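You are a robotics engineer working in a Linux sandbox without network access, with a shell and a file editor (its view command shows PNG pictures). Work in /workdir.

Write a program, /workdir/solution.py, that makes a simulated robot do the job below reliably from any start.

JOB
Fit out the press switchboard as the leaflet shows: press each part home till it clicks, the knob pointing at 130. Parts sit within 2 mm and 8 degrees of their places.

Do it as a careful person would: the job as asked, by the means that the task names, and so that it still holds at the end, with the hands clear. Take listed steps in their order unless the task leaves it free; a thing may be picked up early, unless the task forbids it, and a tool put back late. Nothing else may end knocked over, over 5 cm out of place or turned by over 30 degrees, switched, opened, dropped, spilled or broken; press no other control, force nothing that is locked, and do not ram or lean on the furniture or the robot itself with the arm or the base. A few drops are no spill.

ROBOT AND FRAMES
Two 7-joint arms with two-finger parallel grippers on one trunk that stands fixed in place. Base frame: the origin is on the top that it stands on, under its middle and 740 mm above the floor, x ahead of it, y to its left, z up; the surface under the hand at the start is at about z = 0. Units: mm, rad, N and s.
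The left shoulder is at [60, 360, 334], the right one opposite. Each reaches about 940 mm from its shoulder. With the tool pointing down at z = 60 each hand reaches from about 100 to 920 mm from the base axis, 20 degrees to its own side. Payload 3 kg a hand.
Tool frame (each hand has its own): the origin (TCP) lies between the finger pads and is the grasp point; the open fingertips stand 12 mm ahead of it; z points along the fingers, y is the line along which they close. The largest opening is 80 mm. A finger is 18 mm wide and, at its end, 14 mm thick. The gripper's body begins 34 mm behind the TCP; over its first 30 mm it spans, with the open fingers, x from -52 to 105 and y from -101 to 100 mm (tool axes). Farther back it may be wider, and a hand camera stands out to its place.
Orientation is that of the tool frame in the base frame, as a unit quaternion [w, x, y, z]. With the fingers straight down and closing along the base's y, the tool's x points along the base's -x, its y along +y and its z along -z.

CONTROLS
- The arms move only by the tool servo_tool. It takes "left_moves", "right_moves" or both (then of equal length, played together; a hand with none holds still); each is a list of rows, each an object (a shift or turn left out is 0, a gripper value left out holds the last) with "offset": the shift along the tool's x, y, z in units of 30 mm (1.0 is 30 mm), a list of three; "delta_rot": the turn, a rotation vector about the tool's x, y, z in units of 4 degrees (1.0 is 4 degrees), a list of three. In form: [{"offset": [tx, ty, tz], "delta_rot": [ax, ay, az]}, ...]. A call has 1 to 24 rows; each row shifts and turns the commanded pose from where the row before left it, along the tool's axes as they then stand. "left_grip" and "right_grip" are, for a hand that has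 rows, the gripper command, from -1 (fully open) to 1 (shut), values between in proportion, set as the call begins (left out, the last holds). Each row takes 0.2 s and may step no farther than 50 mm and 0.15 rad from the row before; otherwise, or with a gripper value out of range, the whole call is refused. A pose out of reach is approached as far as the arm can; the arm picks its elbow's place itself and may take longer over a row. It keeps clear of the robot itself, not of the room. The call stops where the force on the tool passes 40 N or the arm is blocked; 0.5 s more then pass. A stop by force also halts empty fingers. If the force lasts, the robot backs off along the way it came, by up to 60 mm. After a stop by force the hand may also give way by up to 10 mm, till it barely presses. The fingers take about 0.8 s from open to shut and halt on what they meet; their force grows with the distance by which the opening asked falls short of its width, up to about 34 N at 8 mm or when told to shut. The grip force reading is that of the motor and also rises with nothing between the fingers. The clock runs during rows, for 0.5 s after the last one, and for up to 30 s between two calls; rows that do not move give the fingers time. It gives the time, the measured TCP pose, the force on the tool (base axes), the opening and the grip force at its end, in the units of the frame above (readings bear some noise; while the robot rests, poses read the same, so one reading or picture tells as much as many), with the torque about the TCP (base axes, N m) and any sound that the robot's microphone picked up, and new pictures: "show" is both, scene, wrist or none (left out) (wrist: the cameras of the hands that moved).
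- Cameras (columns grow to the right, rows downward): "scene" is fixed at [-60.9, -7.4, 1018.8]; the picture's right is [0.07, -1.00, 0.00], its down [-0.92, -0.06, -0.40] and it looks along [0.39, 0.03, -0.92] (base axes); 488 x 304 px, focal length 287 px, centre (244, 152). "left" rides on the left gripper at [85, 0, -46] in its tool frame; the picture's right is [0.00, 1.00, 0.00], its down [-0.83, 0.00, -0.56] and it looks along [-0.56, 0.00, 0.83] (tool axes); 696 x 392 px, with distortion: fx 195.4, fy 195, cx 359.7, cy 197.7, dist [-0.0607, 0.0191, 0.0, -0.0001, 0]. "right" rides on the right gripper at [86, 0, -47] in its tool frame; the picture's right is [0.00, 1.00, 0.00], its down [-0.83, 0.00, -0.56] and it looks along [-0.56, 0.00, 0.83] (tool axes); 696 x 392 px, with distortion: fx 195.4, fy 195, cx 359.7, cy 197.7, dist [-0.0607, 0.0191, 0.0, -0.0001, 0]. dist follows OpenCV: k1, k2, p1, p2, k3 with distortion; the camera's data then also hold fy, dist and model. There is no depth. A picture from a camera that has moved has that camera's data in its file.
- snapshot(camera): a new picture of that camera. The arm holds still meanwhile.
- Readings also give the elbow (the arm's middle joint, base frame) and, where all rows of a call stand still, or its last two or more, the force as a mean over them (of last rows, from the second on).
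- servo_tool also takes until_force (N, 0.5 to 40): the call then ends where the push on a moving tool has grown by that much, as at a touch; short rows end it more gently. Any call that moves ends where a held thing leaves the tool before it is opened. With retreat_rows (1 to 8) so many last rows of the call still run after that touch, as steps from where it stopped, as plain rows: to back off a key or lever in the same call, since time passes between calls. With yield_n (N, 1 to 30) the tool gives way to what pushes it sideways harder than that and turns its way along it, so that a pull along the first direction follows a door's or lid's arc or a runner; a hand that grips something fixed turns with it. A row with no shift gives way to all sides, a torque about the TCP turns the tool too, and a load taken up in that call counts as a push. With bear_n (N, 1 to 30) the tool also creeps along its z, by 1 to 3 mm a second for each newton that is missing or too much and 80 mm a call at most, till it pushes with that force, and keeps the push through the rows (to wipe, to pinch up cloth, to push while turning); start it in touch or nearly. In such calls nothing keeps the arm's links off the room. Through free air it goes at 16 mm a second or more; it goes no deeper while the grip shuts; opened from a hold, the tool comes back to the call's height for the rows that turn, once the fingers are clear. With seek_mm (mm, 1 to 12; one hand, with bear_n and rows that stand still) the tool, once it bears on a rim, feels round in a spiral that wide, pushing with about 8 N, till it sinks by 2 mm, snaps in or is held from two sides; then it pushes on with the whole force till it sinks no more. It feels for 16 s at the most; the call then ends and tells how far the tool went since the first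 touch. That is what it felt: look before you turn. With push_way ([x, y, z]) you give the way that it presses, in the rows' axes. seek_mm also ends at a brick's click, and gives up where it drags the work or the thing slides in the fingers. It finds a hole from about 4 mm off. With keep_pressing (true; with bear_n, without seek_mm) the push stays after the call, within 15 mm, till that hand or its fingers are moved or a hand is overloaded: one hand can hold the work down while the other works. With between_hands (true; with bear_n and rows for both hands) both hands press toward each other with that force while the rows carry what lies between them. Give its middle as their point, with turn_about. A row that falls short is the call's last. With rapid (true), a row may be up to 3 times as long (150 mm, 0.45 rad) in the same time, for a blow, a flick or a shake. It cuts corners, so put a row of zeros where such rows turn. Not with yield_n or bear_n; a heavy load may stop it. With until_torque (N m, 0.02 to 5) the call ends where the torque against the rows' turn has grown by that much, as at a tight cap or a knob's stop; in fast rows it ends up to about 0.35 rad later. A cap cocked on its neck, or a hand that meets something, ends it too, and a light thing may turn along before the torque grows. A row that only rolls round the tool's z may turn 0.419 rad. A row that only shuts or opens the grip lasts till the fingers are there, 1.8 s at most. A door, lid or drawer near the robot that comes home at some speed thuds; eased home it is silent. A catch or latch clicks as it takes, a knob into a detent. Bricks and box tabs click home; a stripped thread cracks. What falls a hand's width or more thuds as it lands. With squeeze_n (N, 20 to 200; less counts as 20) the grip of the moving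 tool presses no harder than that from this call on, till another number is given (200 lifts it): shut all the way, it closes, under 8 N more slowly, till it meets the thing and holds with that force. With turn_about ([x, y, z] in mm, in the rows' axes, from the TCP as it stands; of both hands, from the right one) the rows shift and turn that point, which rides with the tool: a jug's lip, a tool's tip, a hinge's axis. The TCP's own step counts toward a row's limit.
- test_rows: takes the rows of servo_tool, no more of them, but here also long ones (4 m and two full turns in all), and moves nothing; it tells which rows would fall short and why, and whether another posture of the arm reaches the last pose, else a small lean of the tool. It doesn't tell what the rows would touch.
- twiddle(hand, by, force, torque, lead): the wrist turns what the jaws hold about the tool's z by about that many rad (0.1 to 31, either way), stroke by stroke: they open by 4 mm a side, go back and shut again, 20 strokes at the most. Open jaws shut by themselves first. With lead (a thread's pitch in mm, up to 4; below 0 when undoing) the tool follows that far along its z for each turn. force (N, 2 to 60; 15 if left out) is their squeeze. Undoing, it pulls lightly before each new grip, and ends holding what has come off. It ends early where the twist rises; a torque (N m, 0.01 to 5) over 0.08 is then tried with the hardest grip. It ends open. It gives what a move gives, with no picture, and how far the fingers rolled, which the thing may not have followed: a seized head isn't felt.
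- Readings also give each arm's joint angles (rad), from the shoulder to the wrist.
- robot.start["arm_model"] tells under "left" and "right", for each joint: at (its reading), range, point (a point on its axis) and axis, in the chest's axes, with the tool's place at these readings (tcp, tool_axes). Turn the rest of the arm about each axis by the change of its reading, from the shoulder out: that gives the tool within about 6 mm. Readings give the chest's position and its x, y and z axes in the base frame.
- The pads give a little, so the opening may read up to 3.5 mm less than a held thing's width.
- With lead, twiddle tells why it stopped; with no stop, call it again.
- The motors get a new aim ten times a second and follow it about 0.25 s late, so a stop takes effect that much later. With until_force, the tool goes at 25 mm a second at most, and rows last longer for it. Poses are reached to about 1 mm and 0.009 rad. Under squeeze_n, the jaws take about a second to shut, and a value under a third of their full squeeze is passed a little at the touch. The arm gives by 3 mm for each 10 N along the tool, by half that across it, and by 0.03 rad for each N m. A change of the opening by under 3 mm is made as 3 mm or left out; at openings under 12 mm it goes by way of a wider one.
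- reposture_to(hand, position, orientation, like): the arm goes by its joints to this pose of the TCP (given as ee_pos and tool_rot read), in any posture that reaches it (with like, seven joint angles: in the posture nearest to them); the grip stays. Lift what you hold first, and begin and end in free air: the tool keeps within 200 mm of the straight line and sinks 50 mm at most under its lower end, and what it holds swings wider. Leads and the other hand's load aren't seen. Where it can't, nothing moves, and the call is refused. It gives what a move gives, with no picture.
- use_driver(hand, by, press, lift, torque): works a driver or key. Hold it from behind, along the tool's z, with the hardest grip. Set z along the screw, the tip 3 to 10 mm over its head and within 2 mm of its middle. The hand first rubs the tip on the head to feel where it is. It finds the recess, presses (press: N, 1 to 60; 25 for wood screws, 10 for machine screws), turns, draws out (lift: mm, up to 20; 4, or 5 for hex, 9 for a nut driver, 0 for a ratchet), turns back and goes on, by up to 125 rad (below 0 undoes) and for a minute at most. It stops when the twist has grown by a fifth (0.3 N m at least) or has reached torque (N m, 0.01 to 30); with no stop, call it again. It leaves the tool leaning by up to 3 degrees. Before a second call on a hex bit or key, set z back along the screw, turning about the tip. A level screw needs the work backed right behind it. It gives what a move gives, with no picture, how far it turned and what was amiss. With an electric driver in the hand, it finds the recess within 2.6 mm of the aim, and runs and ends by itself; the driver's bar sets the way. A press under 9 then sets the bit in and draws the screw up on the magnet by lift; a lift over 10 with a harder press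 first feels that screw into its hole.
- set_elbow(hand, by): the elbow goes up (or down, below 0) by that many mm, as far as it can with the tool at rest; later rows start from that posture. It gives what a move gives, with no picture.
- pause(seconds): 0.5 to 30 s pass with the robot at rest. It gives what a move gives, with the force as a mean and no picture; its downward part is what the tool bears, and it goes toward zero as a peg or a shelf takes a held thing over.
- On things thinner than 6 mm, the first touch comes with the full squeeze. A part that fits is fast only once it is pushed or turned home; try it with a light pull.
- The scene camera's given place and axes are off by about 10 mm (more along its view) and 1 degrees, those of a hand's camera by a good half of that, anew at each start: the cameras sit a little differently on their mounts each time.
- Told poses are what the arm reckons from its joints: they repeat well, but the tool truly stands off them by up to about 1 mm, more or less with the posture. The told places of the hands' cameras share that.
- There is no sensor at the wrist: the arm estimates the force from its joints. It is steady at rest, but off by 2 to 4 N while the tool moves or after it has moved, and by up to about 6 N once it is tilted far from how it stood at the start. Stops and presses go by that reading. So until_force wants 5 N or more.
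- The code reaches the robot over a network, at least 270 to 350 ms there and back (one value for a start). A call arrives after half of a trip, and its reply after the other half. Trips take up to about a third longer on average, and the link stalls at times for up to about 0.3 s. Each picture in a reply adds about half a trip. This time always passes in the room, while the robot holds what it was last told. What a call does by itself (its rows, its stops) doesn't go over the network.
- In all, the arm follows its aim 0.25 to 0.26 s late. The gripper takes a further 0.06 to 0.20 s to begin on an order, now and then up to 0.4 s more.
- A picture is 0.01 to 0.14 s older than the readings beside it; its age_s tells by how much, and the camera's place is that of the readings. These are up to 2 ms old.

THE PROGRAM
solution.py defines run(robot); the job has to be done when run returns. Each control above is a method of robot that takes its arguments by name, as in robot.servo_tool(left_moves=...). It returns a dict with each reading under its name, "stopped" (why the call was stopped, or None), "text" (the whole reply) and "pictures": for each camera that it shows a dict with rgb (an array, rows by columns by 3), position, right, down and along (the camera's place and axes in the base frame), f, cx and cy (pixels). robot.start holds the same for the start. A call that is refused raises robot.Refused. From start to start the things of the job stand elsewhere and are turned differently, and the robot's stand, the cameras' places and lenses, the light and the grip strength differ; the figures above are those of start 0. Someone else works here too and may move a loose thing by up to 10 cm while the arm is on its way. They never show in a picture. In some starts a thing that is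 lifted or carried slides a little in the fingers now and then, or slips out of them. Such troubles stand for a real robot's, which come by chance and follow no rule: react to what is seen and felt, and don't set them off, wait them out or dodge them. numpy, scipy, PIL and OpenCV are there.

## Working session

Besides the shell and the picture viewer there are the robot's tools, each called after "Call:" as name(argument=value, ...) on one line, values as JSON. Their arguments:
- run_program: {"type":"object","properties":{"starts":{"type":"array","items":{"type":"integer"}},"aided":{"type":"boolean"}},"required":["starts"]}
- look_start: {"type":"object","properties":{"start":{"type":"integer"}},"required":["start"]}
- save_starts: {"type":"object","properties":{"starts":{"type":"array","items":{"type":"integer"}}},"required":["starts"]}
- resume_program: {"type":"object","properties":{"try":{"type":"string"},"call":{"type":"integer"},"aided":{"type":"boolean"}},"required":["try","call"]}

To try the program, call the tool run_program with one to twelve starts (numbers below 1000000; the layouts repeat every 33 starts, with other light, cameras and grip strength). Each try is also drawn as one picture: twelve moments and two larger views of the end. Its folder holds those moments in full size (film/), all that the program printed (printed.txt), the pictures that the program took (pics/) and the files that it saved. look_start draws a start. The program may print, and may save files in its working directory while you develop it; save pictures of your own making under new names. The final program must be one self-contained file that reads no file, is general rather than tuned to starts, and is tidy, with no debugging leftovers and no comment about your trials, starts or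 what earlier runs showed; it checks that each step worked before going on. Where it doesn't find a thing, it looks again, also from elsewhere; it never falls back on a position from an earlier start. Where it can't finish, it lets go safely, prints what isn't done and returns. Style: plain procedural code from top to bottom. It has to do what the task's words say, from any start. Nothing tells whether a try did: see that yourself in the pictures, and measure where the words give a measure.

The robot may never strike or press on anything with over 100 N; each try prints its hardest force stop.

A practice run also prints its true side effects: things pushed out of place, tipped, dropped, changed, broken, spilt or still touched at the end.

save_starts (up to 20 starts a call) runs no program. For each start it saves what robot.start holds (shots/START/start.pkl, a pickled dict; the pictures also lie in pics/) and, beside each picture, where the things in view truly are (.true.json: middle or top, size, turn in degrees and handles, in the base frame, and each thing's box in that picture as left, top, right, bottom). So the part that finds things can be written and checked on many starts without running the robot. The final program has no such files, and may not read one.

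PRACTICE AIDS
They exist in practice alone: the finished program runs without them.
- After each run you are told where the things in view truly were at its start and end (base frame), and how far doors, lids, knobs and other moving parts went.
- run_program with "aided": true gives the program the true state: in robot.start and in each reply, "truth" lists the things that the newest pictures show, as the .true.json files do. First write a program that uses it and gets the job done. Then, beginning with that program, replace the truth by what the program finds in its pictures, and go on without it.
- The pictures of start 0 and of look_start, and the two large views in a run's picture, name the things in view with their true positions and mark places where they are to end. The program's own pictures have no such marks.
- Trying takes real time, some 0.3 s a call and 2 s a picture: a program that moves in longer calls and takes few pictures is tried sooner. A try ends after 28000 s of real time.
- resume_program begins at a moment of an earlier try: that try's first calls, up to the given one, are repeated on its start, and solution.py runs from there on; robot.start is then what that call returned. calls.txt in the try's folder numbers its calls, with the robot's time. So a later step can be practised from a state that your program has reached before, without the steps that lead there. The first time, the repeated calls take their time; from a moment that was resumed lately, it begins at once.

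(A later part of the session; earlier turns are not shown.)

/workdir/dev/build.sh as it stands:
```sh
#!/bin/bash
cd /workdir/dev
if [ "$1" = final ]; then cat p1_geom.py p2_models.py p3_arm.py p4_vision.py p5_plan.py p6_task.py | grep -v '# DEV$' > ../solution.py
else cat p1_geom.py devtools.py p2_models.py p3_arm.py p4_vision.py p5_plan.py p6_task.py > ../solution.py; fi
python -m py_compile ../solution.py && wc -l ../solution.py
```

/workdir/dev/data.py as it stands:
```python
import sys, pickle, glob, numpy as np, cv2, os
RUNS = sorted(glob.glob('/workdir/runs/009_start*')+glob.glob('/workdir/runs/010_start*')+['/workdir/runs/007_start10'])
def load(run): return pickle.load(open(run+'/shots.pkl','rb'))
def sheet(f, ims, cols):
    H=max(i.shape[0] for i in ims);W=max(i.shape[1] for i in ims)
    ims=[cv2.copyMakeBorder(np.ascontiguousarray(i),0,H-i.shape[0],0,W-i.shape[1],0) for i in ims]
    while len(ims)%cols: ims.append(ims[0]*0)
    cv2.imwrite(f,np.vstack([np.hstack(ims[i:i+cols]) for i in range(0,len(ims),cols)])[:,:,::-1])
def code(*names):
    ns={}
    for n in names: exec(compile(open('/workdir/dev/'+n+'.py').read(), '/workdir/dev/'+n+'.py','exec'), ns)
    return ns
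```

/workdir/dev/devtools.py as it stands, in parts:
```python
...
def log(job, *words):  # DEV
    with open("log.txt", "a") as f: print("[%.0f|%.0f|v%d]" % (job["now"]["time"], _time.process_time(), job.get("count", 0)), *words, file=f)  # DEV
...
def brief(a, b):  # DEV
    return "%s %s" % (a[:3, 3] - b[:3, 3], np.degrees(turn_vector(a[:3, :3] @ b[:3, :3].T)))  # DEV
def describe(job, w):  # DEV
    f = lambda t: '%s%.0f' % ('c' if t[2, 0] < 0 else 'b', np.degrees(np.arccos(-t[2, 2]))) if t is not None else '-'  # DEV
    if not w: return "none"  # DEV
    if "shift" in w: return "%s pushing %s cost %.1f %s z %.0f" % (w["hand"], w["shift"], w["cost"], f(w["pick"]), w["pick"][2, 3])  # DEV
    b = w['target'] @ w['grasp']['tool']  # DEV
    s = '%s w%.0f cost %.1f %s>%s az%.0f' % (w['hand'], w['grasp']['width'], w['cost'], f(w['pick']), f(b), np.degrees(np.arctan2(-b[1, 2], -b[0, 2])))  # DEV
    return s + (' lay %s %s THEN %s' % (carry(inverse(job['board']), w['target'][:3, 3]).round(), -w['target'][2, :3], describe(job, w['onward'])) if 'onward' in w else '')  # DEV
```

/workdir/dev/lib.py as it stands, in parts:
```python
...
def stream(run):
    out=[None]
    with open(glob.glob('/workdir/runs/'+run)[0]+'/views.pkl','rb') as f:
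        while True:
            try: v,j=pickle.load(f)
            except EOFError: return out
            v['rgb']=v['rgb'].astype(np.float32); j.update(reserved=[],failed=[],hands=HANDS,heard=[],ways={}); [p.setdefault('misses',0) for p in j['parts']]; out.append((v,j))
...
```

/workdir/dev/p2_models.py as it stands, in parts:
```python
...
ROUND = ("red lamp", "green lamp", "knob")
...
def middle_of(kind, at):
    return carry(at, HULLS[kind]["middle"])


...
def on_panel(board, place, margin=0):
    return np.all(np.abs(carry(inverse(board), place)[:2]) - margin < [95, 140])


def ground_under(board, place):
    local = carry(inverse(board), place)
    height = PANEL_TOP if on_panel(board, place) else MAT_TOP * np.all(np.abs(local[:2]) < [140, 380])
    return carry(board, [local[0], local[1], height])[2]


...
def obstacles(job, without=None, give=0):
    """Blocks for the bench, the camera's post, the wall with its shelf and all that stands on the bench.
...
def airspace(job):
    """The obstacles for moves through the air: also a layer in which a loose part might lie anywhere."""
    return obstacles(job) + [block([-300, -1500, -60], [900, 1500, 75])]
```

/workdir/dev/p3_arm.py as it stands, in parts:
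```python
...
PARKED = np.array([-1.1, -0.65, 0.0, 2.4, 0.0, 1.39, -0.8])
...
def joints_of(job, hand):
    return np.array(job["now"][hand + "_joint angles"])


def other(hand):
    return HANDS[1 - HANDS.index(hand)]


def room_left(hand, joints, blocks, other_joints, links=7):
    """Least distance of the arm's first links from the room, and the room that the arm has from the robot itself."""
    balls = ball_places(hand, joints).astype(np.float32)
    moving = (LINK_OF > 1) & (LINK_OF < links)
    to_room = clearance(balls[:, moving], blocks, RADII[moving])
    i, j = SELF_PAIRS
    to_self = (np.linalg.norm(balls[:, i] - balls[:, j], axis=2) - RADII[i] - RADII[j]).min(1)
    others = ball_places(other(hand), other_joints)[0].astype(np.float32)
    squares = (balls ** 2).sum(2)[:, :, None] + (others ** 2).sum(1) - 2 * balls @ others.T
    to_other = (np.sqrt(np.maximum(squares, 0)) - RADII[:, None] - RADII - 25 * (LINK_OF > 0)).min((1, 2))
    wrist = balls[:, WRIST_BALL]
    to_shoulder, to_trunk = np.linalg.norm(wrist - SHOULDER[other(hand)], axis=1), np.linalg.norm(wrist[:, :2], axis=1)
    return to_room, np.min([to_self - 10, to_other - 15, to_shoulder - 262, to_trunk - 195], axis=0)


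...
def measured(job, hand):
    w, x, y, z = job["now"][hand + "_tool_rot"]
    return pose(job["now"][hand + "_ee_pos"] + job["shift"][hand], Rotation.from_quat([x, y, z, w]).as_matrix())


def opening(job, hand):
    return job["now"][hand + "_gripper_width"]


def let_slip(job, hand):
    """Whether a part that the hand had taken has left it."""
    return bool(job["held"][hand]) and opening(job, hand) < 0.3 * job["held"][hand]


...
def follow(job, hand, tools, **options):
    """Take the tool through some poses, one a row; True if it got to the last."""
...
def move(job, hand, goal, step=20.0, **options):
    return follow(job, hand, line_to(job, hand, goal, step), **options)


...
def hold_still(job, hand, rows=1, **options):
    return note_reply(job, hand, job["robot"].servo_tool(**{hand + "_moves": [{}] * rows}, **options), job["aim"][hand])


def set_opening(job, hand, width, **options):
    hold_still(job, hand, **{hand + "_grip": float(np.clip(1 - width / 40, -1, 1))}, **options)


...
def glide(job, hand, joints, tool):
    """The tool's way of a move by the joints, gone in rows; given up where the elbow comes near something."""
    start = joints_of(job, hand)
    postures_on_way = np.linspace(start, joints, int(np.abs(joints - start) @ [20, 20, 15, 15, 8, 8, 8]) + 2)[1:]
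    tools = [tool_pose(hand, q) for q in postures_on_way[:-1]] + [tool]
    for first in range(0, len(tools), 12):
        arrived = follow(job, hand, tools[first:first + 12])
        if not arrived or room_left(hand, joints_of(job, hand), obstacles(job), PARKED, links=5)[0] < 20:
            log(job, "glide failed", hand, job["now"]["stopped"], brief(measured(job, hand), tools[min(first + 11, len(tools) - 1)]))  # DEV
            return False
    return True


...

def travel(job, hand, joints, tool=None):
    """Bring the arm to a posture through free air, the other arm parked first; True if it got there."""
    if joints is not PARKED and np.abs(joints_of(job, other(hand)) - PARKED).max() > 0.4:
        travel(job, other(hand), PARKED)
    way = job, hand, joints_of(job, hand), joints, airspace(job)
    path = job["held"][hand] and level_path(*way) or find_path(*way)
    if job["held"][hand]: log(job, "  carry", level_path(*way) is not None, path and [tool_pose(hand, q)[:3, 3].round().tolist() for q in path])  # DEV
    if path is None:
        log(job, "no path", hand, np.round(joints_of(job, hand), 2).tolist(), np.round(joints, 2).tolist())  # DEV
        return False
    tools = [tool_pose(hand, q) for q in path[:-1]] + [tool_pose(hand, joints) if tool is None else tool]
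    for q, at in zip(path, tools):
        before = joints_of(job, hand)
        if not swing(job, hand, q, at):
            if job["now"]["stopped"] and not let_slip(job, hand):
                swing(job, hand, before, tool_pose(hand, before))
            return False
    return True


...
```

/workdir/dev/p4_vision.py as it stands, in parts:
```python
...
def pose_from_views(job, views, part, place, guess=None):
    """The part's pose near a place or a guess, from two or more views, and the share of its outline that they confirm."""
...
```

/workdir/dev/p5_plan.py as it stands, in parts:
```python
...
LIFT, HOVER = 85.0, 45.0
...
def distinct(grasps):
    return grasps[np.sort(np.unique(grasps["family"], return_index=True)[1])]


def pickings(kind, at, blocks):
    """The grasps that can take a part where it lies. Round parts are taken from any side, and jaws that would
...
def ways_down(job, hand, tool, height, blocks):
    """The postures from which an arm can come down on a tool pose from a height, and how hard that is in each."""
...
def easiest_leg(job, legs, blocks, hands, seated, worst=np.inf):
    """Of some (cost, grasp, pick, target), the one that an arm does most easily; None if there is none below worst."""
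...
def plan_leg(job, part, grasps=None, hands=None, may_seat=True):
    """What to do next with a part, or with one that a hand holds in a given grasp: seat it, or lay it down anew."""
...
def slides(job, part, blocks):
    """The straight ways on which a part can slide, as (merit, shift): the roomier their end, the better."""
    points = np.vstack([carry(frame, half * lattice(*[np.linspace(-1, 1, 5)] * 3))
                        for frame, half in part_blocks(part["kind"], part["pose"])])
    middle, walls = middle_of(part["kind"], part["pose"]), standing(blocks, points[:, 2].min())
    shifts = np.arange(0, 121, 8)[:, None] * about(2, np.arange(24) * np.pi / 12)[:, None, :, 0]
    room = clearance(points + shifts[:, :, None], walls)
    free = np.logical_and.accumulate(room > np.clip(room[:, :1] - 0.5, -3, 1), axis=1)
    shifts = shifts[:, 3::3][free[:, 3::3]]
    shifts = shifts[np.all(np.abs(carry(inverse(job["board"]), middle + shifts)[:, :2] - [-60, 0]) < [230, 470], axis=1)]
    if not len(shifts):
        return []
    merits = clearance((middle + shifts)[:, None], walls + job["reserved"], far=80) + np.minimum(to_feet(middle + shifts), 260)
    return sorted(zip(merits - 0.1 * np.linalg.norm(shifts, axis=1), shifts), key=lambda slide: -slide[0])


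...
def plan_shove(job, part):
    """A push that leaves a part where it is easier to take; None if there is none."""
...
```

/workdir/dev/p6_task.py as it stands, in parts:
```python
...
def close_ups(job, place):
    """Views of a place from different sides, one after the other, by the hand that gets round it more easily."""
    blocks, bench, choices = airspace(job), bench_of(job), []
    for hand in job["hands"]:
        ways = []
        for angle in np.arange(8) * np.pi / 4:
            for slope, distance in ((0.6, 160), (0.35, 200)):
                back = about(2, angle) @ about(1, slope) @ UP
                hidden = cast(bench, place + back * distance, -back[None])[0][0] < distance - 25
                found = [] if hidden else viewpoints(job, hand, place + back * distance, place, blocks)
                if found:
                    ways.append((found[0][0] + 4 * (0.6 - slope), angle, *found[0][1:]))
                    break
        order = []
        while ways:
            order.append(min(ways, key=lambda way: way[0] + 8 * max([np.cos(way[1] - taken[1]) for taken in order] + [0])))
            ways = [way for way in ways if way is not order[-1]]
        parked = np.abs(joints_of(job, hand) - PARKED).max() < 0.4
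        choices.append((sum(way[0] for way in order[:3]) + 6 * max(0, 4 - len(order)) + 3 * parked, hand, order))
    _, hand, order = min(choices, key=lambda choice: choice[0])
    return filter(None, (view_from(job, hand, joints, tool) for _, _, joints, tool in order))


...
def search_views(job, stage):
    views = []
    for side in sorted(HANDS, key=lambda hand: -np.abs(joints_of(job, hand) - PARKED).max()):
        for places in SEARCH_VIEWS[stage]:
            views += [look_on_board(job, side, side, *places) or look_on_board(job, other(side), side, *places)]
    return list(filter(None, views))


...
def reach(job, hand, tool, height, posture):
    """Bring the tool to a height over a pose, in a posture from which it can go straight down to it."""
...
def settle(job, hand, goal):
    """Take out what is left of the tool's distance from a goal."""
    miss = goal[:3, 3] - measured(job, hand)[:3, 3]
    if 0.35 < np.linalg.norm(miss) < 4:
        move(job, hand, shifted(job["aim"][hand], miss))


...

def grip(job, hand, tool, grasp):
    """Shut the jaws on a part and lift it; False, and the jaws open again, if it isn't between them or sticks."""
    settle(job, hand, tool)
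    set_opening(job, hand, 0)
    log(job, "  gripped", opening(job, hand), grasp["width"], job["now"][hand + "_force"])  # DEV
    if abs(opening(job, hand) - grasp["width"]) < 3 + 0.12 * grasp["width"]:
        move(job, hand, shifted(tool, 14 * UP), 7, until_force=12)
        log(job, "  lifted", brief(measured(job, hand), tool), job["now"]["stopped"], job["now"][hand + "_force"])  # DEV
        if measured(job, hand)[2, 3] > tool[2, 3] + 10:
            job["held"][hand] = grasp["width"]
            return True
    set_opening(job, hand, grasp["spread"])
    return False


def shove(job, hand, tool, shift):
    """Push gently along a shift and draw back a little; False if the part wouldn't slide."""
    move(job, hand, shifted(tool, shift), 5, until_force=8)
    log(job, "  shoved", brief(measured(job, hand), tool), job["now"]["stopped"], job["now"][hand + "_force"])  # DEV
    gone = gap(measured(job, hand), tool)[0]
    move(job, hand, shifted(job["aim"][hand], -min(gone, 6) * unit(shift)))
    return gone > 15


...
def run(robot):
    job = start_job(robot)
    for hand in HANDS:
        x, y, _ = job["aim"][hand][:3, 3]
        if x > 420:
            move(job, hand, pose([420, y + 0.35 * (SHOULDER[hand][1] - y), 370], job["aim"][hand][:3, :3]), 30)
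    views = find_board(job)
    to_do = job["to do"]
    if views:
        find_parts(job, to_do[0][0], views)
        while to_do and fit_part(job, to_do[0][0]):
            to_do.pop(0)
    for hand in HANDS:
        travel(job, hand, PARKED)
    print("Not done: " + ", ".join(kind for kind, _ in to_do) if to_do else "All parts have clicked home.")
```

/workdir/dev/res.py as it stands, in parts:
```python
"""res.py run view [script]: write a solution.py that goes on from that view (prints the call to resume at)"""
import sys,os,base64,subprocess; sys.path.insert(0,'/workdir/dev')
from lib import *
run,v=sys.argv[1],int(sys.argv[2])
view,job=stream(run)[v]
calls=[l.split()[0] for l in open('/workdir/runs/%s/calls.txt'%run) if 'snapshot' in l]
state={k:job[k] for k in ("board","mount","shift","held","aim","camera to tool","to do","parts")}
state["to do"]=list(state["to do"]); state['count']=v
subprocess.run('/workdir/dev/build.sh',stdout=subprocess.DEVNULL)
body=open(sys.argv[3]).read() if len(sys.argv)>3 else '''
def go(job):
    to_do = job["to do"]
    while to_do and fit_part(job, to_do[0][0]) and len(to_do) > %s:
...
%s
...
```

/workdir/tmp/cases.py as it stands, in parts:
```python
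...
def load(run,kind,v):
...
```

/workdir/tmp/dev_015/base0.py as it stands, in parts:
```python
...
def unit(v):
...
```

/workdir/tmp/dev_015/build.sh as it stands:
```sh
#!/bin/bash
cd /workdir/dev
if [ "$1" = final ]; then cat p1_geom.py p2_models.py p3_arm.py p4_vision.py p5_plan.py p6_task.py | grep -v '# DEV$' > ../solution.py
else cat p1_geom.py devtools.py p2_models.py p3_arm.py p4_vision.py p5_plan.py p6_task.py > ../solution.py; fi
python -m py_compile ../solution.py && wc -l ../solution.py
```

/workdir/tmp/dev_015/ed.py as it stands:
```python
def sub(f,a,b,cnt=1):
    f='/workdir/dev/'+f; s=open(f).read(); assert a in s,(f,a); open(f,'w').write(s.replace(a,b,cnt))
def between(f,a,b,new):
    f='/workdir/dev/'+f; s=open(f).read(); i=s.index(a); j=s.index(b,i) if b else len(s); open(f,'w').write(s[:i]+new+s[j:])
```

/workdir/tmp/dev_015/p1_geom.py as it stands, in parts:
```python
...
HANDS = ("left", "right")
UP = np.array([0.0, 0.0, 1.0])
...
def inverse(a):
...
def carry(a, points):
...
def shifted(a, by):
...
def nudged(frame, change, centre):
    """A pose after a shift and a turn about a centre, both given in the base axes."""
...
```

View /workdir/tmp/a.png

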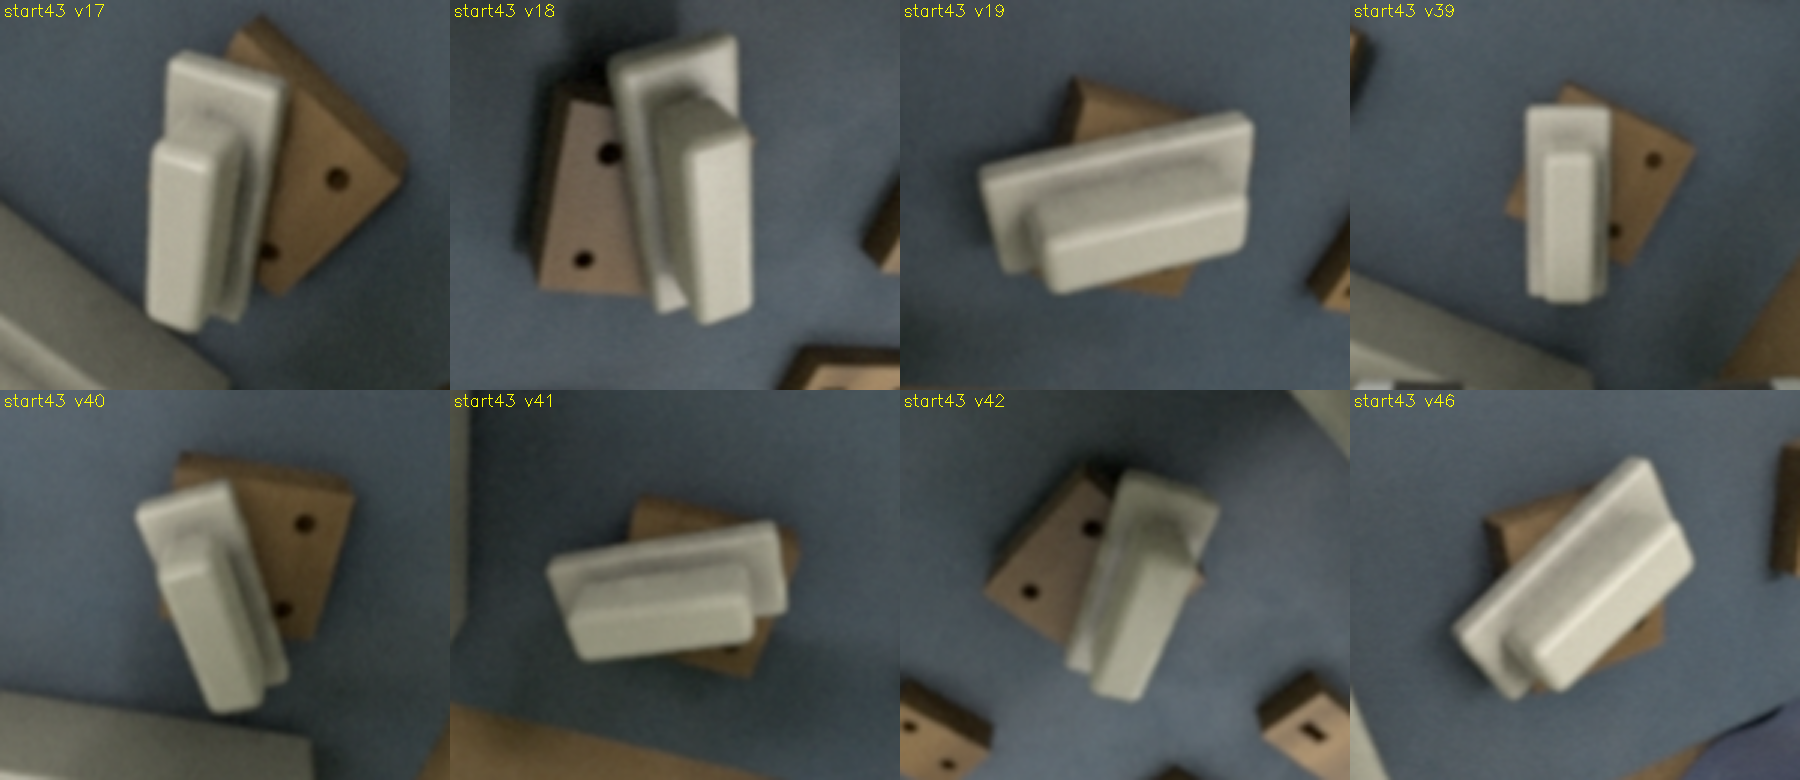

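```bash
cd /workdir; export OMP_NUM_THREADS=1; cat > tmp/jam.py <<'EOF'
def tell(job, hand, tag, tool):
    now = job["now"]
    r = job["robot"].snapshot(camera=hand); r2 = job["robot"].snapshot(camera="scene")
    T = {(t["name"], tuple(np.round(np.array(t["centre"]) / 100))): t for t in r["truth"] + r2["truth"]}
    T = [(t["centre"], t["yaw"], t["tilt"]) for t in T.values() if ("fuse" in t["name"] and t["centre"][0] > 350) or "parts board" in t["name"]]
    print(tag, brief(measured(job, hand), tool), "F", now[hand + "_force"], "T", now[hand + "_wrist_torque"], "w", opening(job, hand), T, (now["stopped"] or "")[:0])
def go(job):
    part = [p for p in job["parts"] if p["kind"] == "fuse" and p["pose"][0, 3] > 350][0]
    hand = "right"
    gs = pickings("fuse", part["pose"], obstacles(job, part))
    gs = gs[(gs["width"] == 14.4) & (gs["pick"][:, 2, 2] < -0.98)]
    leg = easiest_leg(job, [(g["cost"], g, g["pick"], part["pose"]) for g in distinct(gs)], obstacles(job, part), [hand], False)
    tool = leg["pick"]
    set_opening(job, hand, 40); reach(job, hand, tool, LIFT, leg["postures"][0]); move(job, hand, tool, 8, until_force=15)
    set_opening(job, hand, 0); tell(job, hand, "grip", tool)
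    print(part["pose"][:3, 0])
    for k in range(2):
        hold_still(job, hand, 24, bear_n=20, push_way=(tool[2, :3]).tolist()); job["aim"][hand] = measured(job, hand); tell(job, hand, "pull", tool)
    move(job, hand, tool)
    for axis in (2, 0, 1):
        for ang in (0.15, -0.15, 0.3, -0.3):
            goal = nudged(tool, np.append(3 * UP, ang * part["pose"][:3, axis]), carry(part["pose"], [0, 0, 0]))
            move(job, hand, goal, 2); hold_still(job, hand, 3); tell(job, hand, "axis %d %.2f" % (axis, ang), tool)
        move(job, hand, tool); set_opening(job, hand, 40); set_opening(job, hand, 0)
        move(job, hand, shifted(tool, 14 * UP), 7, until_force=15); tell(job, hand, "lift", tool); move(job, hand, tool)
EOF
python dev/res.py 032_start43 38 tmp/jam.py
```

```text
032_start43 call 100
```

Call:
resume_program(try="032_start43", call=100, aided=true)

```text
start 43: the program ran to its end; ended at 301 s after 84 calls; force stops 0; side effects: plug fuse is still touched; picture: runs/033_start43/film.png
truly, at the start (base frame, mm): fuse carrier middle [419.0, -269.0, 35.0], turned -154.0 degrees; fuse carrier middle [204.0, -537.0, 19.0], turned 162.0 degrees; heater relay middle [443.0, -91.0, 27.0], turned 91.0 degrees; press timer middle [202.0, -395.0, 29.0], turned -180.0 degrees; red pilot lamp middle [145.0, -864.0, 11.0], turned -138.0 degrees; green pilot lamp middle [262.0, -658.0, 23.0], turned 50.0 degrees; heat knob middle [313.0, -880.0, 10.0], turned -61.0 degrees; terminal cover middle [347.0, -733.0, 23.0], turned -153.0 degrees; press switchboard middle [365.0, -470.0, 41.0], turned -90.0 degrees; blue work shorts middle [626.0, -130.0, 33.0], its own corners (two of the hem, then the upper outer ends) [[574.0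, -122.0, 1.0], [579.0, -239.0, 1.0], [687.0, -253.0, 3.0], [714.0, -104.0, 3.0]], the middle of its top edge [643.0, -208.0, 1.0], 18% lying open; electrical parts board middle [365.0, -470.0, 13.0], turned -90.0 degrees; green tray middle [380.0, 192.0, 20.0], turned -90.0 degrees
truly, at the end (base frame, mm): fuse carrier middle [419.0, -269.0, 37.0], turned -155.0 degrees; fuse carrier middle [204.0, -537.0, 19.0], turned 162.0 degrees; heater relay middle [434.0, -56.0, 18.0], turned 96.0 degrees; press timer middle [200.0, -395.0, 29.0], turned 180.0 degrees; red pilot lamp middle [145.0, -864.0, 11.0], turned -138.0 degrees; green pilot lamp middle [263.0, -658.0, 23.0], turned 50.0 degrees; heat knob middle [313.0, -880.0, 10.0], turned -61.0 degrees; terminal cover middle [348.0, -732.0, 23.0], turned -153.0 degrees; electrical parts board middle [366.0, -469.0, 13.0], turned -90.0 degrees; press switchboard middle [366.0, -469.0, 41.0], turned -90.0 degrees; blue work shorts middle [626.0, -130.0, 33.0], its own corners (two of the hem, then the upper outer ends) [[574.0, -122.0, 1.0], [579.0, -239.0, 1.0], [687.0, -253.0, 3.0], [714.0, -104.0, 3.0]], the middle of its top edge [643.0, -208.0, 1.0], 18% lying open; pressed foil bowl middle [303.0, 791.0, 17.0], turned -90.0 degrees
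] [0.2 0.3 7.4] F [-3.2, 0.8, -22.1] T [-0.17, -0.12, -0.84] w 14.8 [([419.0, -269.0, 37.0], -153.0, 1), ([365.0, -470.0, 13.0], -90.0, 0)] 
axis 2 -0.15 [-2.   0.8  5.2] [ 0.4  0.9 -6.8] F [-12.2, 1.7, -9.6] T [0.05, 0.15, 0.82] w 14.4 [([419.0, -269.0, 39.0], -157.0, 5), ([366.0, -470.0, 13.0], -90.0, 0)] 
axis 2 0.30 [ 1.3 -0.2  7.1] [ 0.5 -0.4 15.7] F [-4.6, 2.0, -9.7] T [-0.01, -0.2, -1.12] w 18.2 [([420.0, -268.0, 39.0], -153.0, 6), ([366.0, -470.0, 13.0], -90.0, 0)] 
axis 2 -0.30 [-0.4  0.   8.2] [  0.2   0.6 -13.1] F [-11.1, -4.8, -1.1] T [-0.22, -0.41, 0.83] w 16.3 [([419.0, -268.0, 39.0], -157.0, 6), ([366.0, -470.0, 13.0], -90.0, 0)] 
lift [ 0.9 -0.9  6.4] [-0.2 -0.4 -0.8] F [1.1, -1.8, 2.3] T [-0.2, -0.17, -0.35] w 12.9 [([420.0, -269.0, 39.0], -155.0, 4), ([366.0, -470.0, 13.0], -90.0, 0)] 
axis 0 0.15 [ 3.3 -0.4  5. ] [-3.2  7.2  0.4] F [-4.4, -16.6, 28.2] T [0.03, -0.6, -0.12] w 13.7 [([421.0, -269.0, 38.0], -155.0, 4), ([366.0, -470.0, 13.0], -90.0, 0)] 
axis 0 -0.15 [-0.6 -2.9  3.1] [ 3.5 -7.2  0.2] F [14.1, -8.8, 23.6] T [0.08, 0.45, -0.36] w 13.7 [([419.0, -269.0, 37.0], -155.0, 3), ([366.0, -470.0, 13.0], -90.0, 0)] 
axis 0 0.30 [ 4.2 -0.7  0.3] [-6.9 14.6  0.6] F [-8.7, -21.2, 20.8] T [0.38, -0.87, -0.07] w 16.0 [([421.0, -269.0, 36.0], -155.0, 4), ([366.0, -470.0, 13.0], -90.0, 0)] 
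axis 0 -0.30 [-2.5 -1.9 -1.2] [  5.2 -13.4  -0.3] F [13.9, -13.1, 18.4] T [-0.82, 0.73, -0.55] w 15.6 [([418.0, -269.0, 36.0], -155.0, 4), ([366.0, -470.0, 13.0], -90.0, 0)] 
lift [-2.2  0.3 -1.3] [ 1.6 -0.7 -0. ] F [-5.4, 2.2, 1.0] T [0.06, 0.08, 0.02] w 13.3 [([417.0, -268.0, 36.0], -155.0, 1), ([364.0, -469.0, 13.0], -90.0, 0)] 
axis 1 0.15 [-2.5  2.1  0.1] [-7.8 -3.8 -0.4] F [-7.8, 0.1, -6.1] T [-0.04, -0.18, -0.13] w 13.3 [([417.0, -267.0, 37.0], -155.0, 4), ([364.0, -469.0, 13.0], -90.0, 0)] 
axis 1 -0.15 [-0.9 -1.2 -1.1] [7.7 3.8 0.2] F [-8.3, 6.5, -5.8] T [-0.25, 0.01, -0.11] w 13.3 [([418.0, -269.0, 35.0], -155.0, 0), ([364.0, -469.0, 13.0], -90.0, 0)] 
axis 1 0.30 [-2.5  2.1  1.6] [-15.4  -7.1  -0.5] F [-6.2, -2.4, -9.5] T [-0.05, 0.03, -0.1] w 13.3 [([417.0, -267.0, 37.0], -155.0, 4), ([365.0, -469.0, 13.0], -90.0, 0)] 
axis 1 -0.30 [ 2.  -3.2  0.9] [14.8  7.2  0.1] F [-8.8, 4.9, -10.9] T [-0.45, 0.11, 0.01] w 13.3 [([420.0, -269.0, 36.0], -155.0, 1), ([366.0, -469.0, 13.0], -90.0, 0)] 
lift [ 0.7 -1.5  2.2] [ 1.2  0.2 -0.3] F [-3.8, 1.6, 1.6] T [-0.2, -0.16, -0.01] w 13.3 [([419.0, -269.0, 37.0], -155.0, 1), ([366.0, -470.0, 13.0], -90.0, 0)]
```

```bash
cd /workdir; head -5 runs/033_start43/printed.txt | cut -c1-200; ls runs/033_start43/pics | head -5; cat start0/pics/000_scene.true.json | python -c "
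import json,sys
for t in json.load(sys.stdin)['things']: print({k:v for k,v in t.items() if k!='box'})" | cut -c1-260
```

```text
grip [-0.1 -0.7 -0.3] [-0.1  0.  -0. ] F [-2.8, -0.2, 1.5] T [-0.41, 0.01, -0.16] w 13.3 [([419.0, -269.0, 35.0], -154.0, 0), ([365.0, -470.0, 13.0], -90.0, 0)] 
[-0.4  0.9 -0. ]
pull [-1.3 -0.3  0.7] [-0.5 -0.1 -0.3] F [1.7, 2.4, -19.8] T [-0.26, -0.26, -0.16] w 13.3 [([418.0, -269.0, 35.0], -155.0, 1), ([365.0, -470.0, 13.0], -90.0, 0)] 
pull [-1.5 -0.2  1.4] [-0.5 -0.1 -0.3] F [1.9, 2.1, -19.4] T [-0.28, -0.24, -0.15] w 13.3 [([418.0, -269.0, 36.0], -155.0, 1), ([365.0, -470.0, 13.0], -90.0, 0)] 
axis 2 0.15 [-0.8  0.   2.3] [0.2 0.3 7.4] F [-3.2, 0.8, -22.1] T [-0.17, -0.12, -0.84] w 14.8 [([419.0, -269.0, 37.0], -153.0, 1), ([365.0, -470.0, 13.0], -90.0, 0)] 
126_right.json
126_right.png
134_right.json
134_right.png
135_scene.jsoncat: start0/pics/000_scene.true.json: No such file or directory
Traceback (most recent call last):
  File "<string>", line 3, in <module>
    for t in json.load(sys.stdin)['things']: print({k:v for k,v in t.items() if k!='box'})
             ~~~~~~~~~^^^^^^^^^^^
json.decoder.JSONDecodeError: Expecting value: line 1 column 1 (char 0)
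```

```bash
cd /workdir; export OMP_NUM_THREADS=1; python - <<'EOF'
s=open('tmp/jam.py').read()
s=s[:s.index('    for k in range(2):')]+'''    for k in range(24):
        hold_still(job, hand, 24, bear_n=22, push_way=(tool[2, :3]).tolist()); job["aim"][hand] = measured(job, hand)
        if k % 2: tell(job, hand, "%.0f" % job["now"]["time"], tool)
        if measured(job, hand)[2, 3] > tool[2, 3] + 25: break
    tell(job, hand, "end", tool)
'''
open('tmp/jam2.py','w').write(s)
EOF
python dev/res.py 032_start43 38 tmp/jam2.py
```

```text
032_start43 call 100
```

Call:
resume_program(try="032_start43", call=100, aided=true)

```text
start 43: the program ran to its end; ended at 281 s after 31 calls; force stops 0; side effects: plug fuse is still touched; picture: runs/034_start43/film.png
truly, at the start (base frame, mm): fuse carrier middle [419.0, -269.0, 35.0], turned -154.0 degrees; fuse carrier middle [204.0, -537.0, 19.0], turned 162.0 degrees; heater relay middle [443.0, -91.0, 27.0], turned 91.0 degrees; press timer middle [202.0, -395.0, 29.0], turned -180.0 degrees; red pilot lamp middle [145.0, -864.0, 11.0], turned -138.0 degrees; green pilot lamp middle [262.0, -658.0, 23.0], turned 50.0 degrees; heat knob middle [313.0, -880.0, 10.0], turned -61.0 degrees; terminal cover middle [347.0, -733.0, 23.0], turned -153.0 degrees; press switchboard middle [365.0, -470.0, 41.0], turned -90.0 degrees; blue work shorts middle [626.0, -130.0, 33.0], its own corners (two of the hem, then the upper outer ends) [[574.0, -122.0, 1.0], [579.0, -239.0, 1.0], [687.0, -253.0, 3.0], [714.0, -104.0, 3.0]], the middle of its top edge [643.0, -208.0, 1.0], 18% lying open; electrical parts board middle [365.0, -470.0, 13.0], turned -90.0 degrees; green tray middle [380.0, 192.0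, 20.0], turned -90.0 degrees
truly, at the end (base frame, mm): fuse carrier middle [419.0, -270.0, 130.0], turned -154.0 degrees; fuse carrier middle [204.0, -537.0, 19.0], turned 162.0 degrees; heater relay middle [442.0, -92.0, 27.0], turned 91.0 degrees; press timer middle [201.0, -395.0, 29.0], turned -180.0 degrees; red pilot lamp middle [145.0, -864.0, 11.0], turned -138.0 degrees; green pilot lamp middle [262.0, -659.0, 23.0], turned 50.0 degrees; heat knob middle [313.0, -880.0, 10.0], turned -61.0 degrees; terminal cover middle [347.0, -733.0, 23.0], turned -153.0 degrees; press switchboard middle [365.0, -470.0, 41.0], turned -90.0 degrees; electrical parts board middle [365.0, -470.0, 13.0], turned -90.0 degrees; blue work shorts middle [626.0, -130.0, 33.0], its own corners (two of the hem, then the upper outer ends) [[574.0, -122.0, 1.0], [579.0, -239.0, 1.0], [687.0, -253.0, 3.0], [714.0, -104.0, 3.0]], the middle of its top edge [643.0, -208.0, 1.0], 18% lying open; pressed foil bowl middle [303.0, 791.0, 17.0], turned -90.0 degrees
grip [-0.2 -0.5 -0.5] [ 0.1  0.  -0.2] F [-3.0, -0.3, 2.9] T [-0.03, 0.29, 0.01] w 13.3 [([419.0, -269.0, 35.0], -154.0, 0), ([365.0, -470.0, 13.0], -90.0, 0)] 
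[-0.4  0.9 -0. ]
224 [-1.4  0.   1.3] [-0.3 -0.2 -0.4] F [3.9, 3.4, -22.2] T [-0.24, -0.23, -0.06] w 13.3 [([418.0, -269.0, 36.0], -155.0, 1), ([365.0, -470.0, 13.0], -90.0, 0)] 
237 [-1.9  0.   2.7] [-0.2 -0.  -0.2] F [1.9, 5.0, -20.8] T [-0.21, -0.23, -0.07] w 13.3 [([418.0, -269.0, 38.0], -155.0, 1), ([365.0, -470.0, 13.0], -90.0, 0)] 
249 [-1.9 -0.1  4.4] [-0.3 -0.1 -0.1] F [-0.6, 4.4, -21.9] T [-0.28, -0.13, -0.02] w 13.3 [([418.0, -269.0, 39.0], -155.0, 1), ([365.0, -470.0, 13.0], -90.0, 0)] 
261 [-2.  -0.2  6.2] [-0.3 -0.1 -0. ] F [-0.6, 4.1, -22.4] T [-0.29, -0.14, -0.03] w 13.3 [([418.0, -269.0, 41.0], -155.0, 1), ([365.0, -470.0, 13.0], -90.0, 0)] 
273 [-2.1  0.8  8.5] [-0.5 -0.1  0.3] F [-1.6, 3.5, -19.9] T [-0.35, -0.11, 0.21] w 13.3 [([418.0, -269.0, 43.0], -154.0, 3), ([365.0, -470.0, 13.0], -90.0, 0)] 
end [-0.1 -0.7 96.1] [ 0.2 -0.  -0. ] F [-0.7, -0.7, -0.6] T [0.12, -0.09, -0.16] w 13.3 [([419.0, -270.0, 130.0], -154.0, 2), ([365.0, -470.0, 13.0], -90.0, 0)]
```

```bash
cd /workdir; awk -F'[[|]' '$2>585 && $2<730' runs/031_start47/log.txt | grep -v "still\|carry" | cut -c1-170; echo;  awk -F'[[|]' '$2>530 && $2<700' runs/032_start62/log.txt | grep -v "still\|carry" | cut -c1-170
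```

```text
[591|59|v56]   in hand 0.42 57 
[591|59|v56]   board 0.60 [ 0.1  0.  -0.1] [-0.1  0.  -0.1] far 0.60 [ 0.2  0.  -0.1] [-0.1  0.  -0.1] 
[595|59|v56]   at lead [-0.6 -0.3  0.1] [ 0.2 -0.   0.2] None
[604|59|v56]   pushed [ 1.8 -1.5  3.6] [ 1.6  2.1 -0. ] [] stopped in row 10 (left hand): it sank and bears again, or is held from two sides; the commanded pose is now th
[619|59|v56]   touched [-0.4 -0.7  3.9] [ 0.1 -0.  -0. ] [] stopped in row 10 (left hand): the force on the tool changed by as much as was asked; the commanded pose now l
[624|59|v56]   pressed [-0.5 -0.4  1.1] [ 0.4  0.2 -0. ] [] None [-8.8, 8.9, 30.3]
[637|61|v59] measured timer left 0.54 (array([ 45.6, -92.3,  88.9]), array([ 0., -0., -1.]), [360, 242, 238, 228, 99, 66, 50, 48])
[637|66|v59] plans timer ['left w44 cost 0.4 b1>b0 az-179']
[654|66|v60]   at pick [-0.1 -0.6 -0.1] [-0.2 -0.3  0.1] None [0.0, 0.2, 2.1]
[657|66|v60]   gripped 43.9 44.0 [-0.9, -0.6, 0.3]
[658|66|v60]   lifted [0.  0.4 1.7] [-0.2  0.1  0.1] stopped in row 2 (left hand): the force on the tool changed by as much as was asked; the commanded pose now lies on t
[673|68|v63] measured timer left 0.54 (array([ 45.8, -92.6,  90.8]), array([ 0., -0., -1.]), [346, 253, 246, 234, 131, 113, 88, 87])
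[673|71|v63] plans timer ['right w44 cost 0.4 c2>b0 az-179']
[699|71|v64]   at pick [-0.1  0.3  0.3] [0.1 0.1 0.2] None [-1.9, -0.4, -0.6]
[702|71|v64]   gripped 43.9 44.0 [-1.8, -0.1, -0.6]
[703|71|v64]   lifted [-0.5  0.   1.9] [0.  0.2 0.1] stopped in row 3 (right hand): the force on the tool changed by as much as was asked; the commanded pose now lies on 
[717|73|v67] measured timer right 0.54 (array([ 45.4, -93.3,  92.7]), array([ 0., -0., -1.]), [355, 257, 251, 250, 106, 85, 83, 82])
[717|75|v67] plans timer ['left w44 cost 0.4 b1>c0 az-179']

[532|54|v53]   in hand 0.31 9 
[532|54|v53]   board 0.40 [ 1.6 -0.7  0.3] [-0.   0.  -0.1] far 0.41 [ 2.2 -1.   0.2] [-0.   0.  -0.1] 
[536|54|v53]   at lead [-0.2  0.2  0.5] [ 0.1 -0.2 -0.1] None
[545|54|v53]   pushed [ 2.1 -0.9  4. ] [ 1.3  1.3 -0.1] [] stopped in row 10 (left hand): it sank and bears again, or is held from two sides; the commanded pose is now th
[558|54|v53]   touched [-0.  -0.2  4.3] [-0.1  0.   0.1] [] stopped in row 9 (left hand): the force on the tool changed by as much as was asked; the commanded pose now li
[563|54|v53]   pressed [-0.  -0.4  1.2] [0.3 0.2 0.2] [] None [-11.0, 10.0, 30.4]
[576|56|v56] measured timer left 0.44 (array([ 47.2, -93.2,  88.9]), array([ 0., -0., -1.]), [221, 130, 123, 114, 55, 19, 10, 4])
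[576|58|v56] plans timer ['right w44 cost 0.4 c2>c0 az-24']
[598|59|v57]   at pick [-0.1 -0.3 -0. ] [ 0.  -0.   0.1] None [-1.1, -0.7, -1.1]
[600|59|v57]   gripped 43.7 44.0 [-1.0, -0.6, -1.2]
[602|59|v57]   lifted [-0.6 -0.9  1.2] [-0.2  0.1 -0.1] stopped in row 2 (right hand): the force on the tool changed by as much as was asked; the commanded pose now lies 
[615|60|v60] measured timer right 0.54 (array([ 47.2, -93. ,  90.2]), array([ 0., -0., -1.]), [355, 277, 266, 262, 86, 56, 54, 49])
[615|63|v60] plans timer ['left w44 cost 0.4 b2>b0 az-24']
[635|63|v61]   at pick [ 0.4 -0.3 -0.3] [ 0.1 -0.   0.1] None [-1.7, 0.3, 1.1]
[638|63|v61]   gripped 43.7 44.0 [-2.1, 0.6, 0.7]
[640|63|v61]   lifted [ 0.5 -0.2  2.5] [ 0.2 -0.   0.1] stopped in row 2 (left hand): the force on the tool changed by as much as was asked; the commanded pose now lies o
[654|65|v64] measured timer left 0.47 (array([ 47.4, -93.7,  92.7]), array([ 0., -0., -1.]), [264, 212, 194, 187, 84, 67, 48, 46])
[654|67|v64] plans timer ['left w44 cost 0.4 c2>c0 az-24']
[669|68|v65]   at pick [ 0.1 -0.3 -0.1] [-0.1  0.2  0.1] None [0.2, -0.6, 0.1]
[671|68|v65]   gripped 43.8 44.0 [0.7, -1.2, 0.9]
[672|68|v65]   lifted [ 0.1  0.1 13.6] [0.1 0.2 0.1] None [-1.5, 1.1, -0.8]
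[677|68|v66]   in hand 0.42 44 
[677|68|v66]   board 0.43 [ 1.  -0.5  0.4] [ 0.   0.  -0.2] far 0.43 [ 1.3 -0.7  0.3] [ 0.   0.  -0.2] 
[681|68|v66]   at lead [0.7 0.6 0.4] [ 0.1  0.1 -0.1] None
[686|68|v66]   pushed [-1.  -0.1  3.8] [-0.5  0.1  0.2] [] stopped in row 10 (left hand): it sank and bears again, or is held from two sides; the commanded pose is now th
[697|68|v66]   touched [ 0.8 -0.4  4.7] [ 0.1  0.  -0.1] [] stopped in row 10 (left hand): the force on the tool changed by as much as was asked; the commanded pose now l
[699|68|v66]     heard snap press_home seat_part
[699|68|v66]   pressed [ 1.   0.2 -0.2] [ 0.2 -0.1 -0.1] ['snap'] None [-2.7, 4.7, 17.4]
```

```bash
cd /workdir/dev; cat > /tmp/e1.py <<'EOF'
from ed import *
between('p6_task.py', 'def grip(job, hand, tool, grasp):', 'def shove(job', '''def work_loose(job, hand, tool):
    """Draw up a part that sticks, for as long as it creeps, by a pull too light to lift what it sticks in."""
    pull, heights = 13 if on_panel(job["board"], tool[:3, 3]) else 21, []
    while len(heights) < 8 or heights[-1] > heights[-8] + 0.5:
        hold_still(job, hand, 6, bear_n=pull, push_way=tool[2, :3].tolist())
        job["aim"][hand] = measured(job, hand)
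        heights.append(job["aim"][hand][2, 3] - tool[2, 3])
        if heights[-1] > 14:
            break
    log(job, "  worked loose", np.array(heights), job["now"][hand + "_force"], opening(job, hand))  # DEV


def grip(job, hand, tool, grasp):
    """Shut the jaws on a part and lift it; False, and the jaws open again, if it isn't between them or stays stuck."""
    settle(job, hand, tool)
    set_opening(job, hand, 0)
    log(job, "  gripped", opening(job, hand), grasp["width"], job["now"][hand + "_force"])  # DEV
    if abs(opening(job, hand) - grasp["width"]) < 3 + 0.12 * grasp["width"]:
        move(job, hand, shifted(tool, 14 * UP), 7, until_force=12)
        log(job, "  lifted", brief(measured(job, hand), tool), job["now"]["stopped"], job["now"][hand + "_force"])  # DEV
        job["held"][hand] = grasp["width"]
        if measured(job, hand)[2, 3] < tool[2, 3] + 10 and not let_slip(job, hand):
            work_loose(job, hand, tool)
        if measured(job, hand)[2, 3] > tool[2, 3] + 10 and job["now"][hand + "_force"][2] > -10:
            return True
        job["held"][hand] = None
        move(job, hand, tool, 5, until_force=8)
    set_opening(job, hand, grasp["spread"])
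    return False


''')
sub('p5_plan.py', '''    return sorted(zip(merits - 0.1 * np.linalg.norm(shifts, axis=1), shifts), key=lambda slide: -slide[0])''',
'''    falls = [ground_under(job["board"], middle) > ground_under(job["board"], middle + shift + 20 * unit(shift)) + 5 for shift in shifts]
    merits -= 0.1 * np.linalg.norm(shifts, axis=1) + 200 * np.array(falls) * (part["kind"] in ROUND)
    return sorted(zip(merits, shifts), key=lambda slide: -slide[0])''')
sub('p5_plan.py', '''the roomier their end, the better."""''', '''the roomier their end, the better.

    A round part would roll away if it fell over an edge.
    """''')
between('p3_arm.py', 'def travel(job, hand, joints, tool=None):', '    path = job["held"][hand] and level_path', '''def is_parked(job, hand):
    return np.abs(joints_of(job, hand) - PARKED).max() < 0.4


def park(job, hand):
    for _ in range(4):
        if is_parked(job, hand) or travel(job, hand, PARKED):
            return
        move(job, hand, shifted(job["aim"][hand], np.clip(400 - job["aim"][hand][2, 3], 0, 60) * UP), until_force=15)


def travel(job, hand, joints, tool=None):
    """Bring the arm to a posture through free air, the other arm parked first; True if it got there."""
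    if joints is not PARKED:
        park(job, other(hand))
    if not is_parked(job, other(hand)) and room_left(hand, joints, [], joints_of(job, other(hand)))[1] < 18:
        log(job, "other arm in the way", hand)  # DEV
        return False
    way = job, hand, joints_of(job, hand), joints, airspace(job)
''')
sub('p3_arm.py', '''        arrived = follow(job, hand, tools[first:first + 12])
        if not arrived or room_left(hand, joints_of(job, hand), obstacles(job), PARKED, links=5)[0] < 20:''',
'''        arrived = follow(job, hand, tools[first:first + 12], until_force=20)
        if not arrived or room_left(hand, joints_of(job, hand), obstacles(job), PARKED, links=5)[0] < 20:''')
sub('p3_arm.py', 'to_trunk - 195]', 'to_trunk - 203]')
sub('p6_task.py', '''        parked = np.abs(joints_of(job, hand) - PARKED).max() < 0.4
        choices.append((sum(way[0] for way in order[:3]) + 6 * max(0, 4 - len(order)) + 3 * parked, hand, order))''',
'''        choices.append((sum(way[0] for way in order[:3]) + 6 * max(0, 4 - len(order)) + 3 * is_parked(job, hand), hand, order))''')
sub('p6_task.py', '''sorted(HANDS, key=lambda hand: -np.abs(joints_of(job, hand) - PARKED).max())''', '''sorted(HANDS, key=lambda hand: is_parked(job, hand))''')
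sub('p6_task.py', '''        travel(job, hand, PARKED)
    print(''', '''        park(job, hand)
    print(''')
EOF
PYTHONPATH=. python /tmp/e1.py; cd ..; dev/build.sh; export OMP_NUM_THREADS=1; cat > tmp/t.py <<'EOF'
import sys; sys.path.insert(0,'/workdir/dev')
from lib import *
for run,v,kind in (('031_start53',57,'red lamp'),('029_start3',96,'fuse'),('029_start20',60,'relay')):
    v,job=stream(run)[v]
    for part in [p for p in job['parts'] if p['kind']==kind and not p['seated'] and p['pose'] is not None]:
        print(run,carry(inverse(job['board']),middle_of(kind,part['pose'])),-part['pose'][2,:3],[len(pickings(kind,part['pose'],obstacles(job,part,g))) for g in (0,20,45)])
        job['talk']=run[:3]=='031'; print(describe(job,plan_shove(job,part)))
EOF
python tmp/t.py; grep "measured fuse" runs/029_start3/log.txt | tail -1 | cut -c1-150;  grep "measured relay" runs/029_start20/log.txt | tail -1 | cut -c1-150
```

```text
2119 ../solution.py
031_start53 [ -88.89 -178.19   22.82] [0.99 0.13 0.07] [0, 0, 0]
  slide [-36.   -62.35   0.  ] merit 301 ease 1.1 right pushing [-36.   -62.35   0.  ] cost 2.7 b11 z 31
  slide [-33.94 -33.94   0.  ] merit 301 ease 1.2 right pushing [-33.94 -33.94   0.  ] cost 2.5 b11 z 30
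  slide [-24.   0.   0.] merit 295 ease 1.2 right pushing [-24.   0.   0.] cost 3.1 b0 z 42
  slide [-23.18   6.21   0.  ] merit 294 ease 1.2 right pushing [-23.18   6.21   0.  ] cost 2.8 b11 z 45
  slide [-23.18  -6.21   0.  ] merit 293 ease 1.2 right pushing [-23.18  -6.21   0.  ] cost 1.2 c11 z 31
  slide [-24.   -41.57   0.  ] merit 292 ease 1.1 right pushing [-24.   -41.57   0.  ] cost 2.6 c11 z 45
  slide [-20.78 -12.     0.  ] merit 290 ease 1.5 right pushing [-20.78 -12.     0.  ] cost 1.4 b11 z 30
  slide [-20.78  12.     0.  ] merit 287 ease 1.3 right pushing [-20.78  12.     0.  ] cost 2.7 b11 z 45
right pushing [-23.18  -6.21   0.  ] cost -17.1 c11 z 31
029_start3 [153.2   32.75  22.04] [-0.   -0.98  0.21] [0, 35, 50]
none
[1033|132|v94] measured fuse left 0.56 (array([-217.3,    0.1,   10.5]), array([ 0. , -1. ,  0.3]), [267])
[628|46|v60] measured relay right 0.43 (array([272.4, 220.2,  25. ]), array([-1. , -0.1,  0.3]), [114, 72, 3, -5])
```

```bash
cd /workdir; export OMP_NUM_THREADS=1; cat > tmp/t.py <<'EOF'
import sys; sys.path.insert(0,'/workdir/dev')
from lib import *
v,job=stream('029_start3')[96]; kind='fuse'
cases=[(job,[p for p in job['parts'] if p['kind']==kind and not p['seated'] and p['pose'] is not None][0])]
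S=stream('029_start20'); v,job=S[-1]
print([(p['kind'],p['seated'],p['pose'] is not None) for p in job['parts']], len(S))
part=[p for p in job['parts'] if p['kind']=='relay'][0]
if part['pose'] is None:
    part['pose']=pose_from_views(job,[S[k][0] for k in (58,59,60)],part,carry(job['board'],[272,220,25]))[0]
cases.append((job,part))
for job,part in cases:
    kind=part['kind']
    t=time.time(); print(describe(job,plan_leg(job,part)),time.time()-t)
    for give in (0,20,45):
        gs=distinct(pickings(kind,part['pose'],obstacles(job,part,give))); job['ways']={}
        print(kind,give,len(gs),[(g['width'],round(np.degrees(np.arccos(-g['pick'][2,2]))),[round(ways_down(job,h,g['pick'],LIFT,obstacles(job,part))[1].min(initial=99),1) for h in HANDS]) for g in gs[:6]])
EOF
python tmp/t.py | sed 's/np.float64//g'
```

```text
[('fuse', True, True), ('fuse', True, True), ('relay', False, False), ('timer', False, True), ('red lamp', False, True), ('green lamp', False, True), ('knob', False, True), ('cover', False, True)] 61
left w44 cost 8.7 b2>c2 az90 lay [ -0. 333.  25.] [-0.   -0.96  0.28] THEN left w44 cost 4.5 b50>c56 az90 3.8680155277252197
fuse 0 0 []
fuse 20 5 [((44.0), 2, [(0.3), (0.4)]), ((44.0), 2, [(0.2), (0.3)]), ((44.0), 6, [(0.4), (0.6)]), ((60.0), 6, [(0.2), (0.2)]), ((60.0), 2, [(0.3), (0.4)])]
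fuse 45 6 [((44.0), 2, [(0.3), (0.4)]), ((44.0), 2, [(0.2), (0.3)]), ((44.0), 6, [(0.4), (0.6)]), ((60.0), 2, [(0.3), (0.4)]), ((60.0), 6, [(0.2), (0.3)]), ((60.0), 22, [(0.3), (0.2)])]
none 2.5188639163970947
relay 0 0 []
relay 20 15 [((30.0), 51, [(99.0), (99.0)]), ((30.0), 59, [(99.0), (99.0)]), ((30.0), 55, [(99.0), (99.0)]), ((30.0), 67, [(99.0), (99.0)]), ((30.0), 63, [(99.0), (99.0)]), ((30.0), 47, [(99.0), (99.0)])]
relay 45 92 [((30.0), 51, [(99.0), (99.0)]), ((30.0), 47, [(99.0), (99.0)]), ((30.0), 43, [(99.0), (99.0)]), ((30.0), 55, [(99.0), (99.0)]), ((30.0), 39, [(99.0), (99.0)]), ((30.0), 35, [(99.0), (99.0)])]
```

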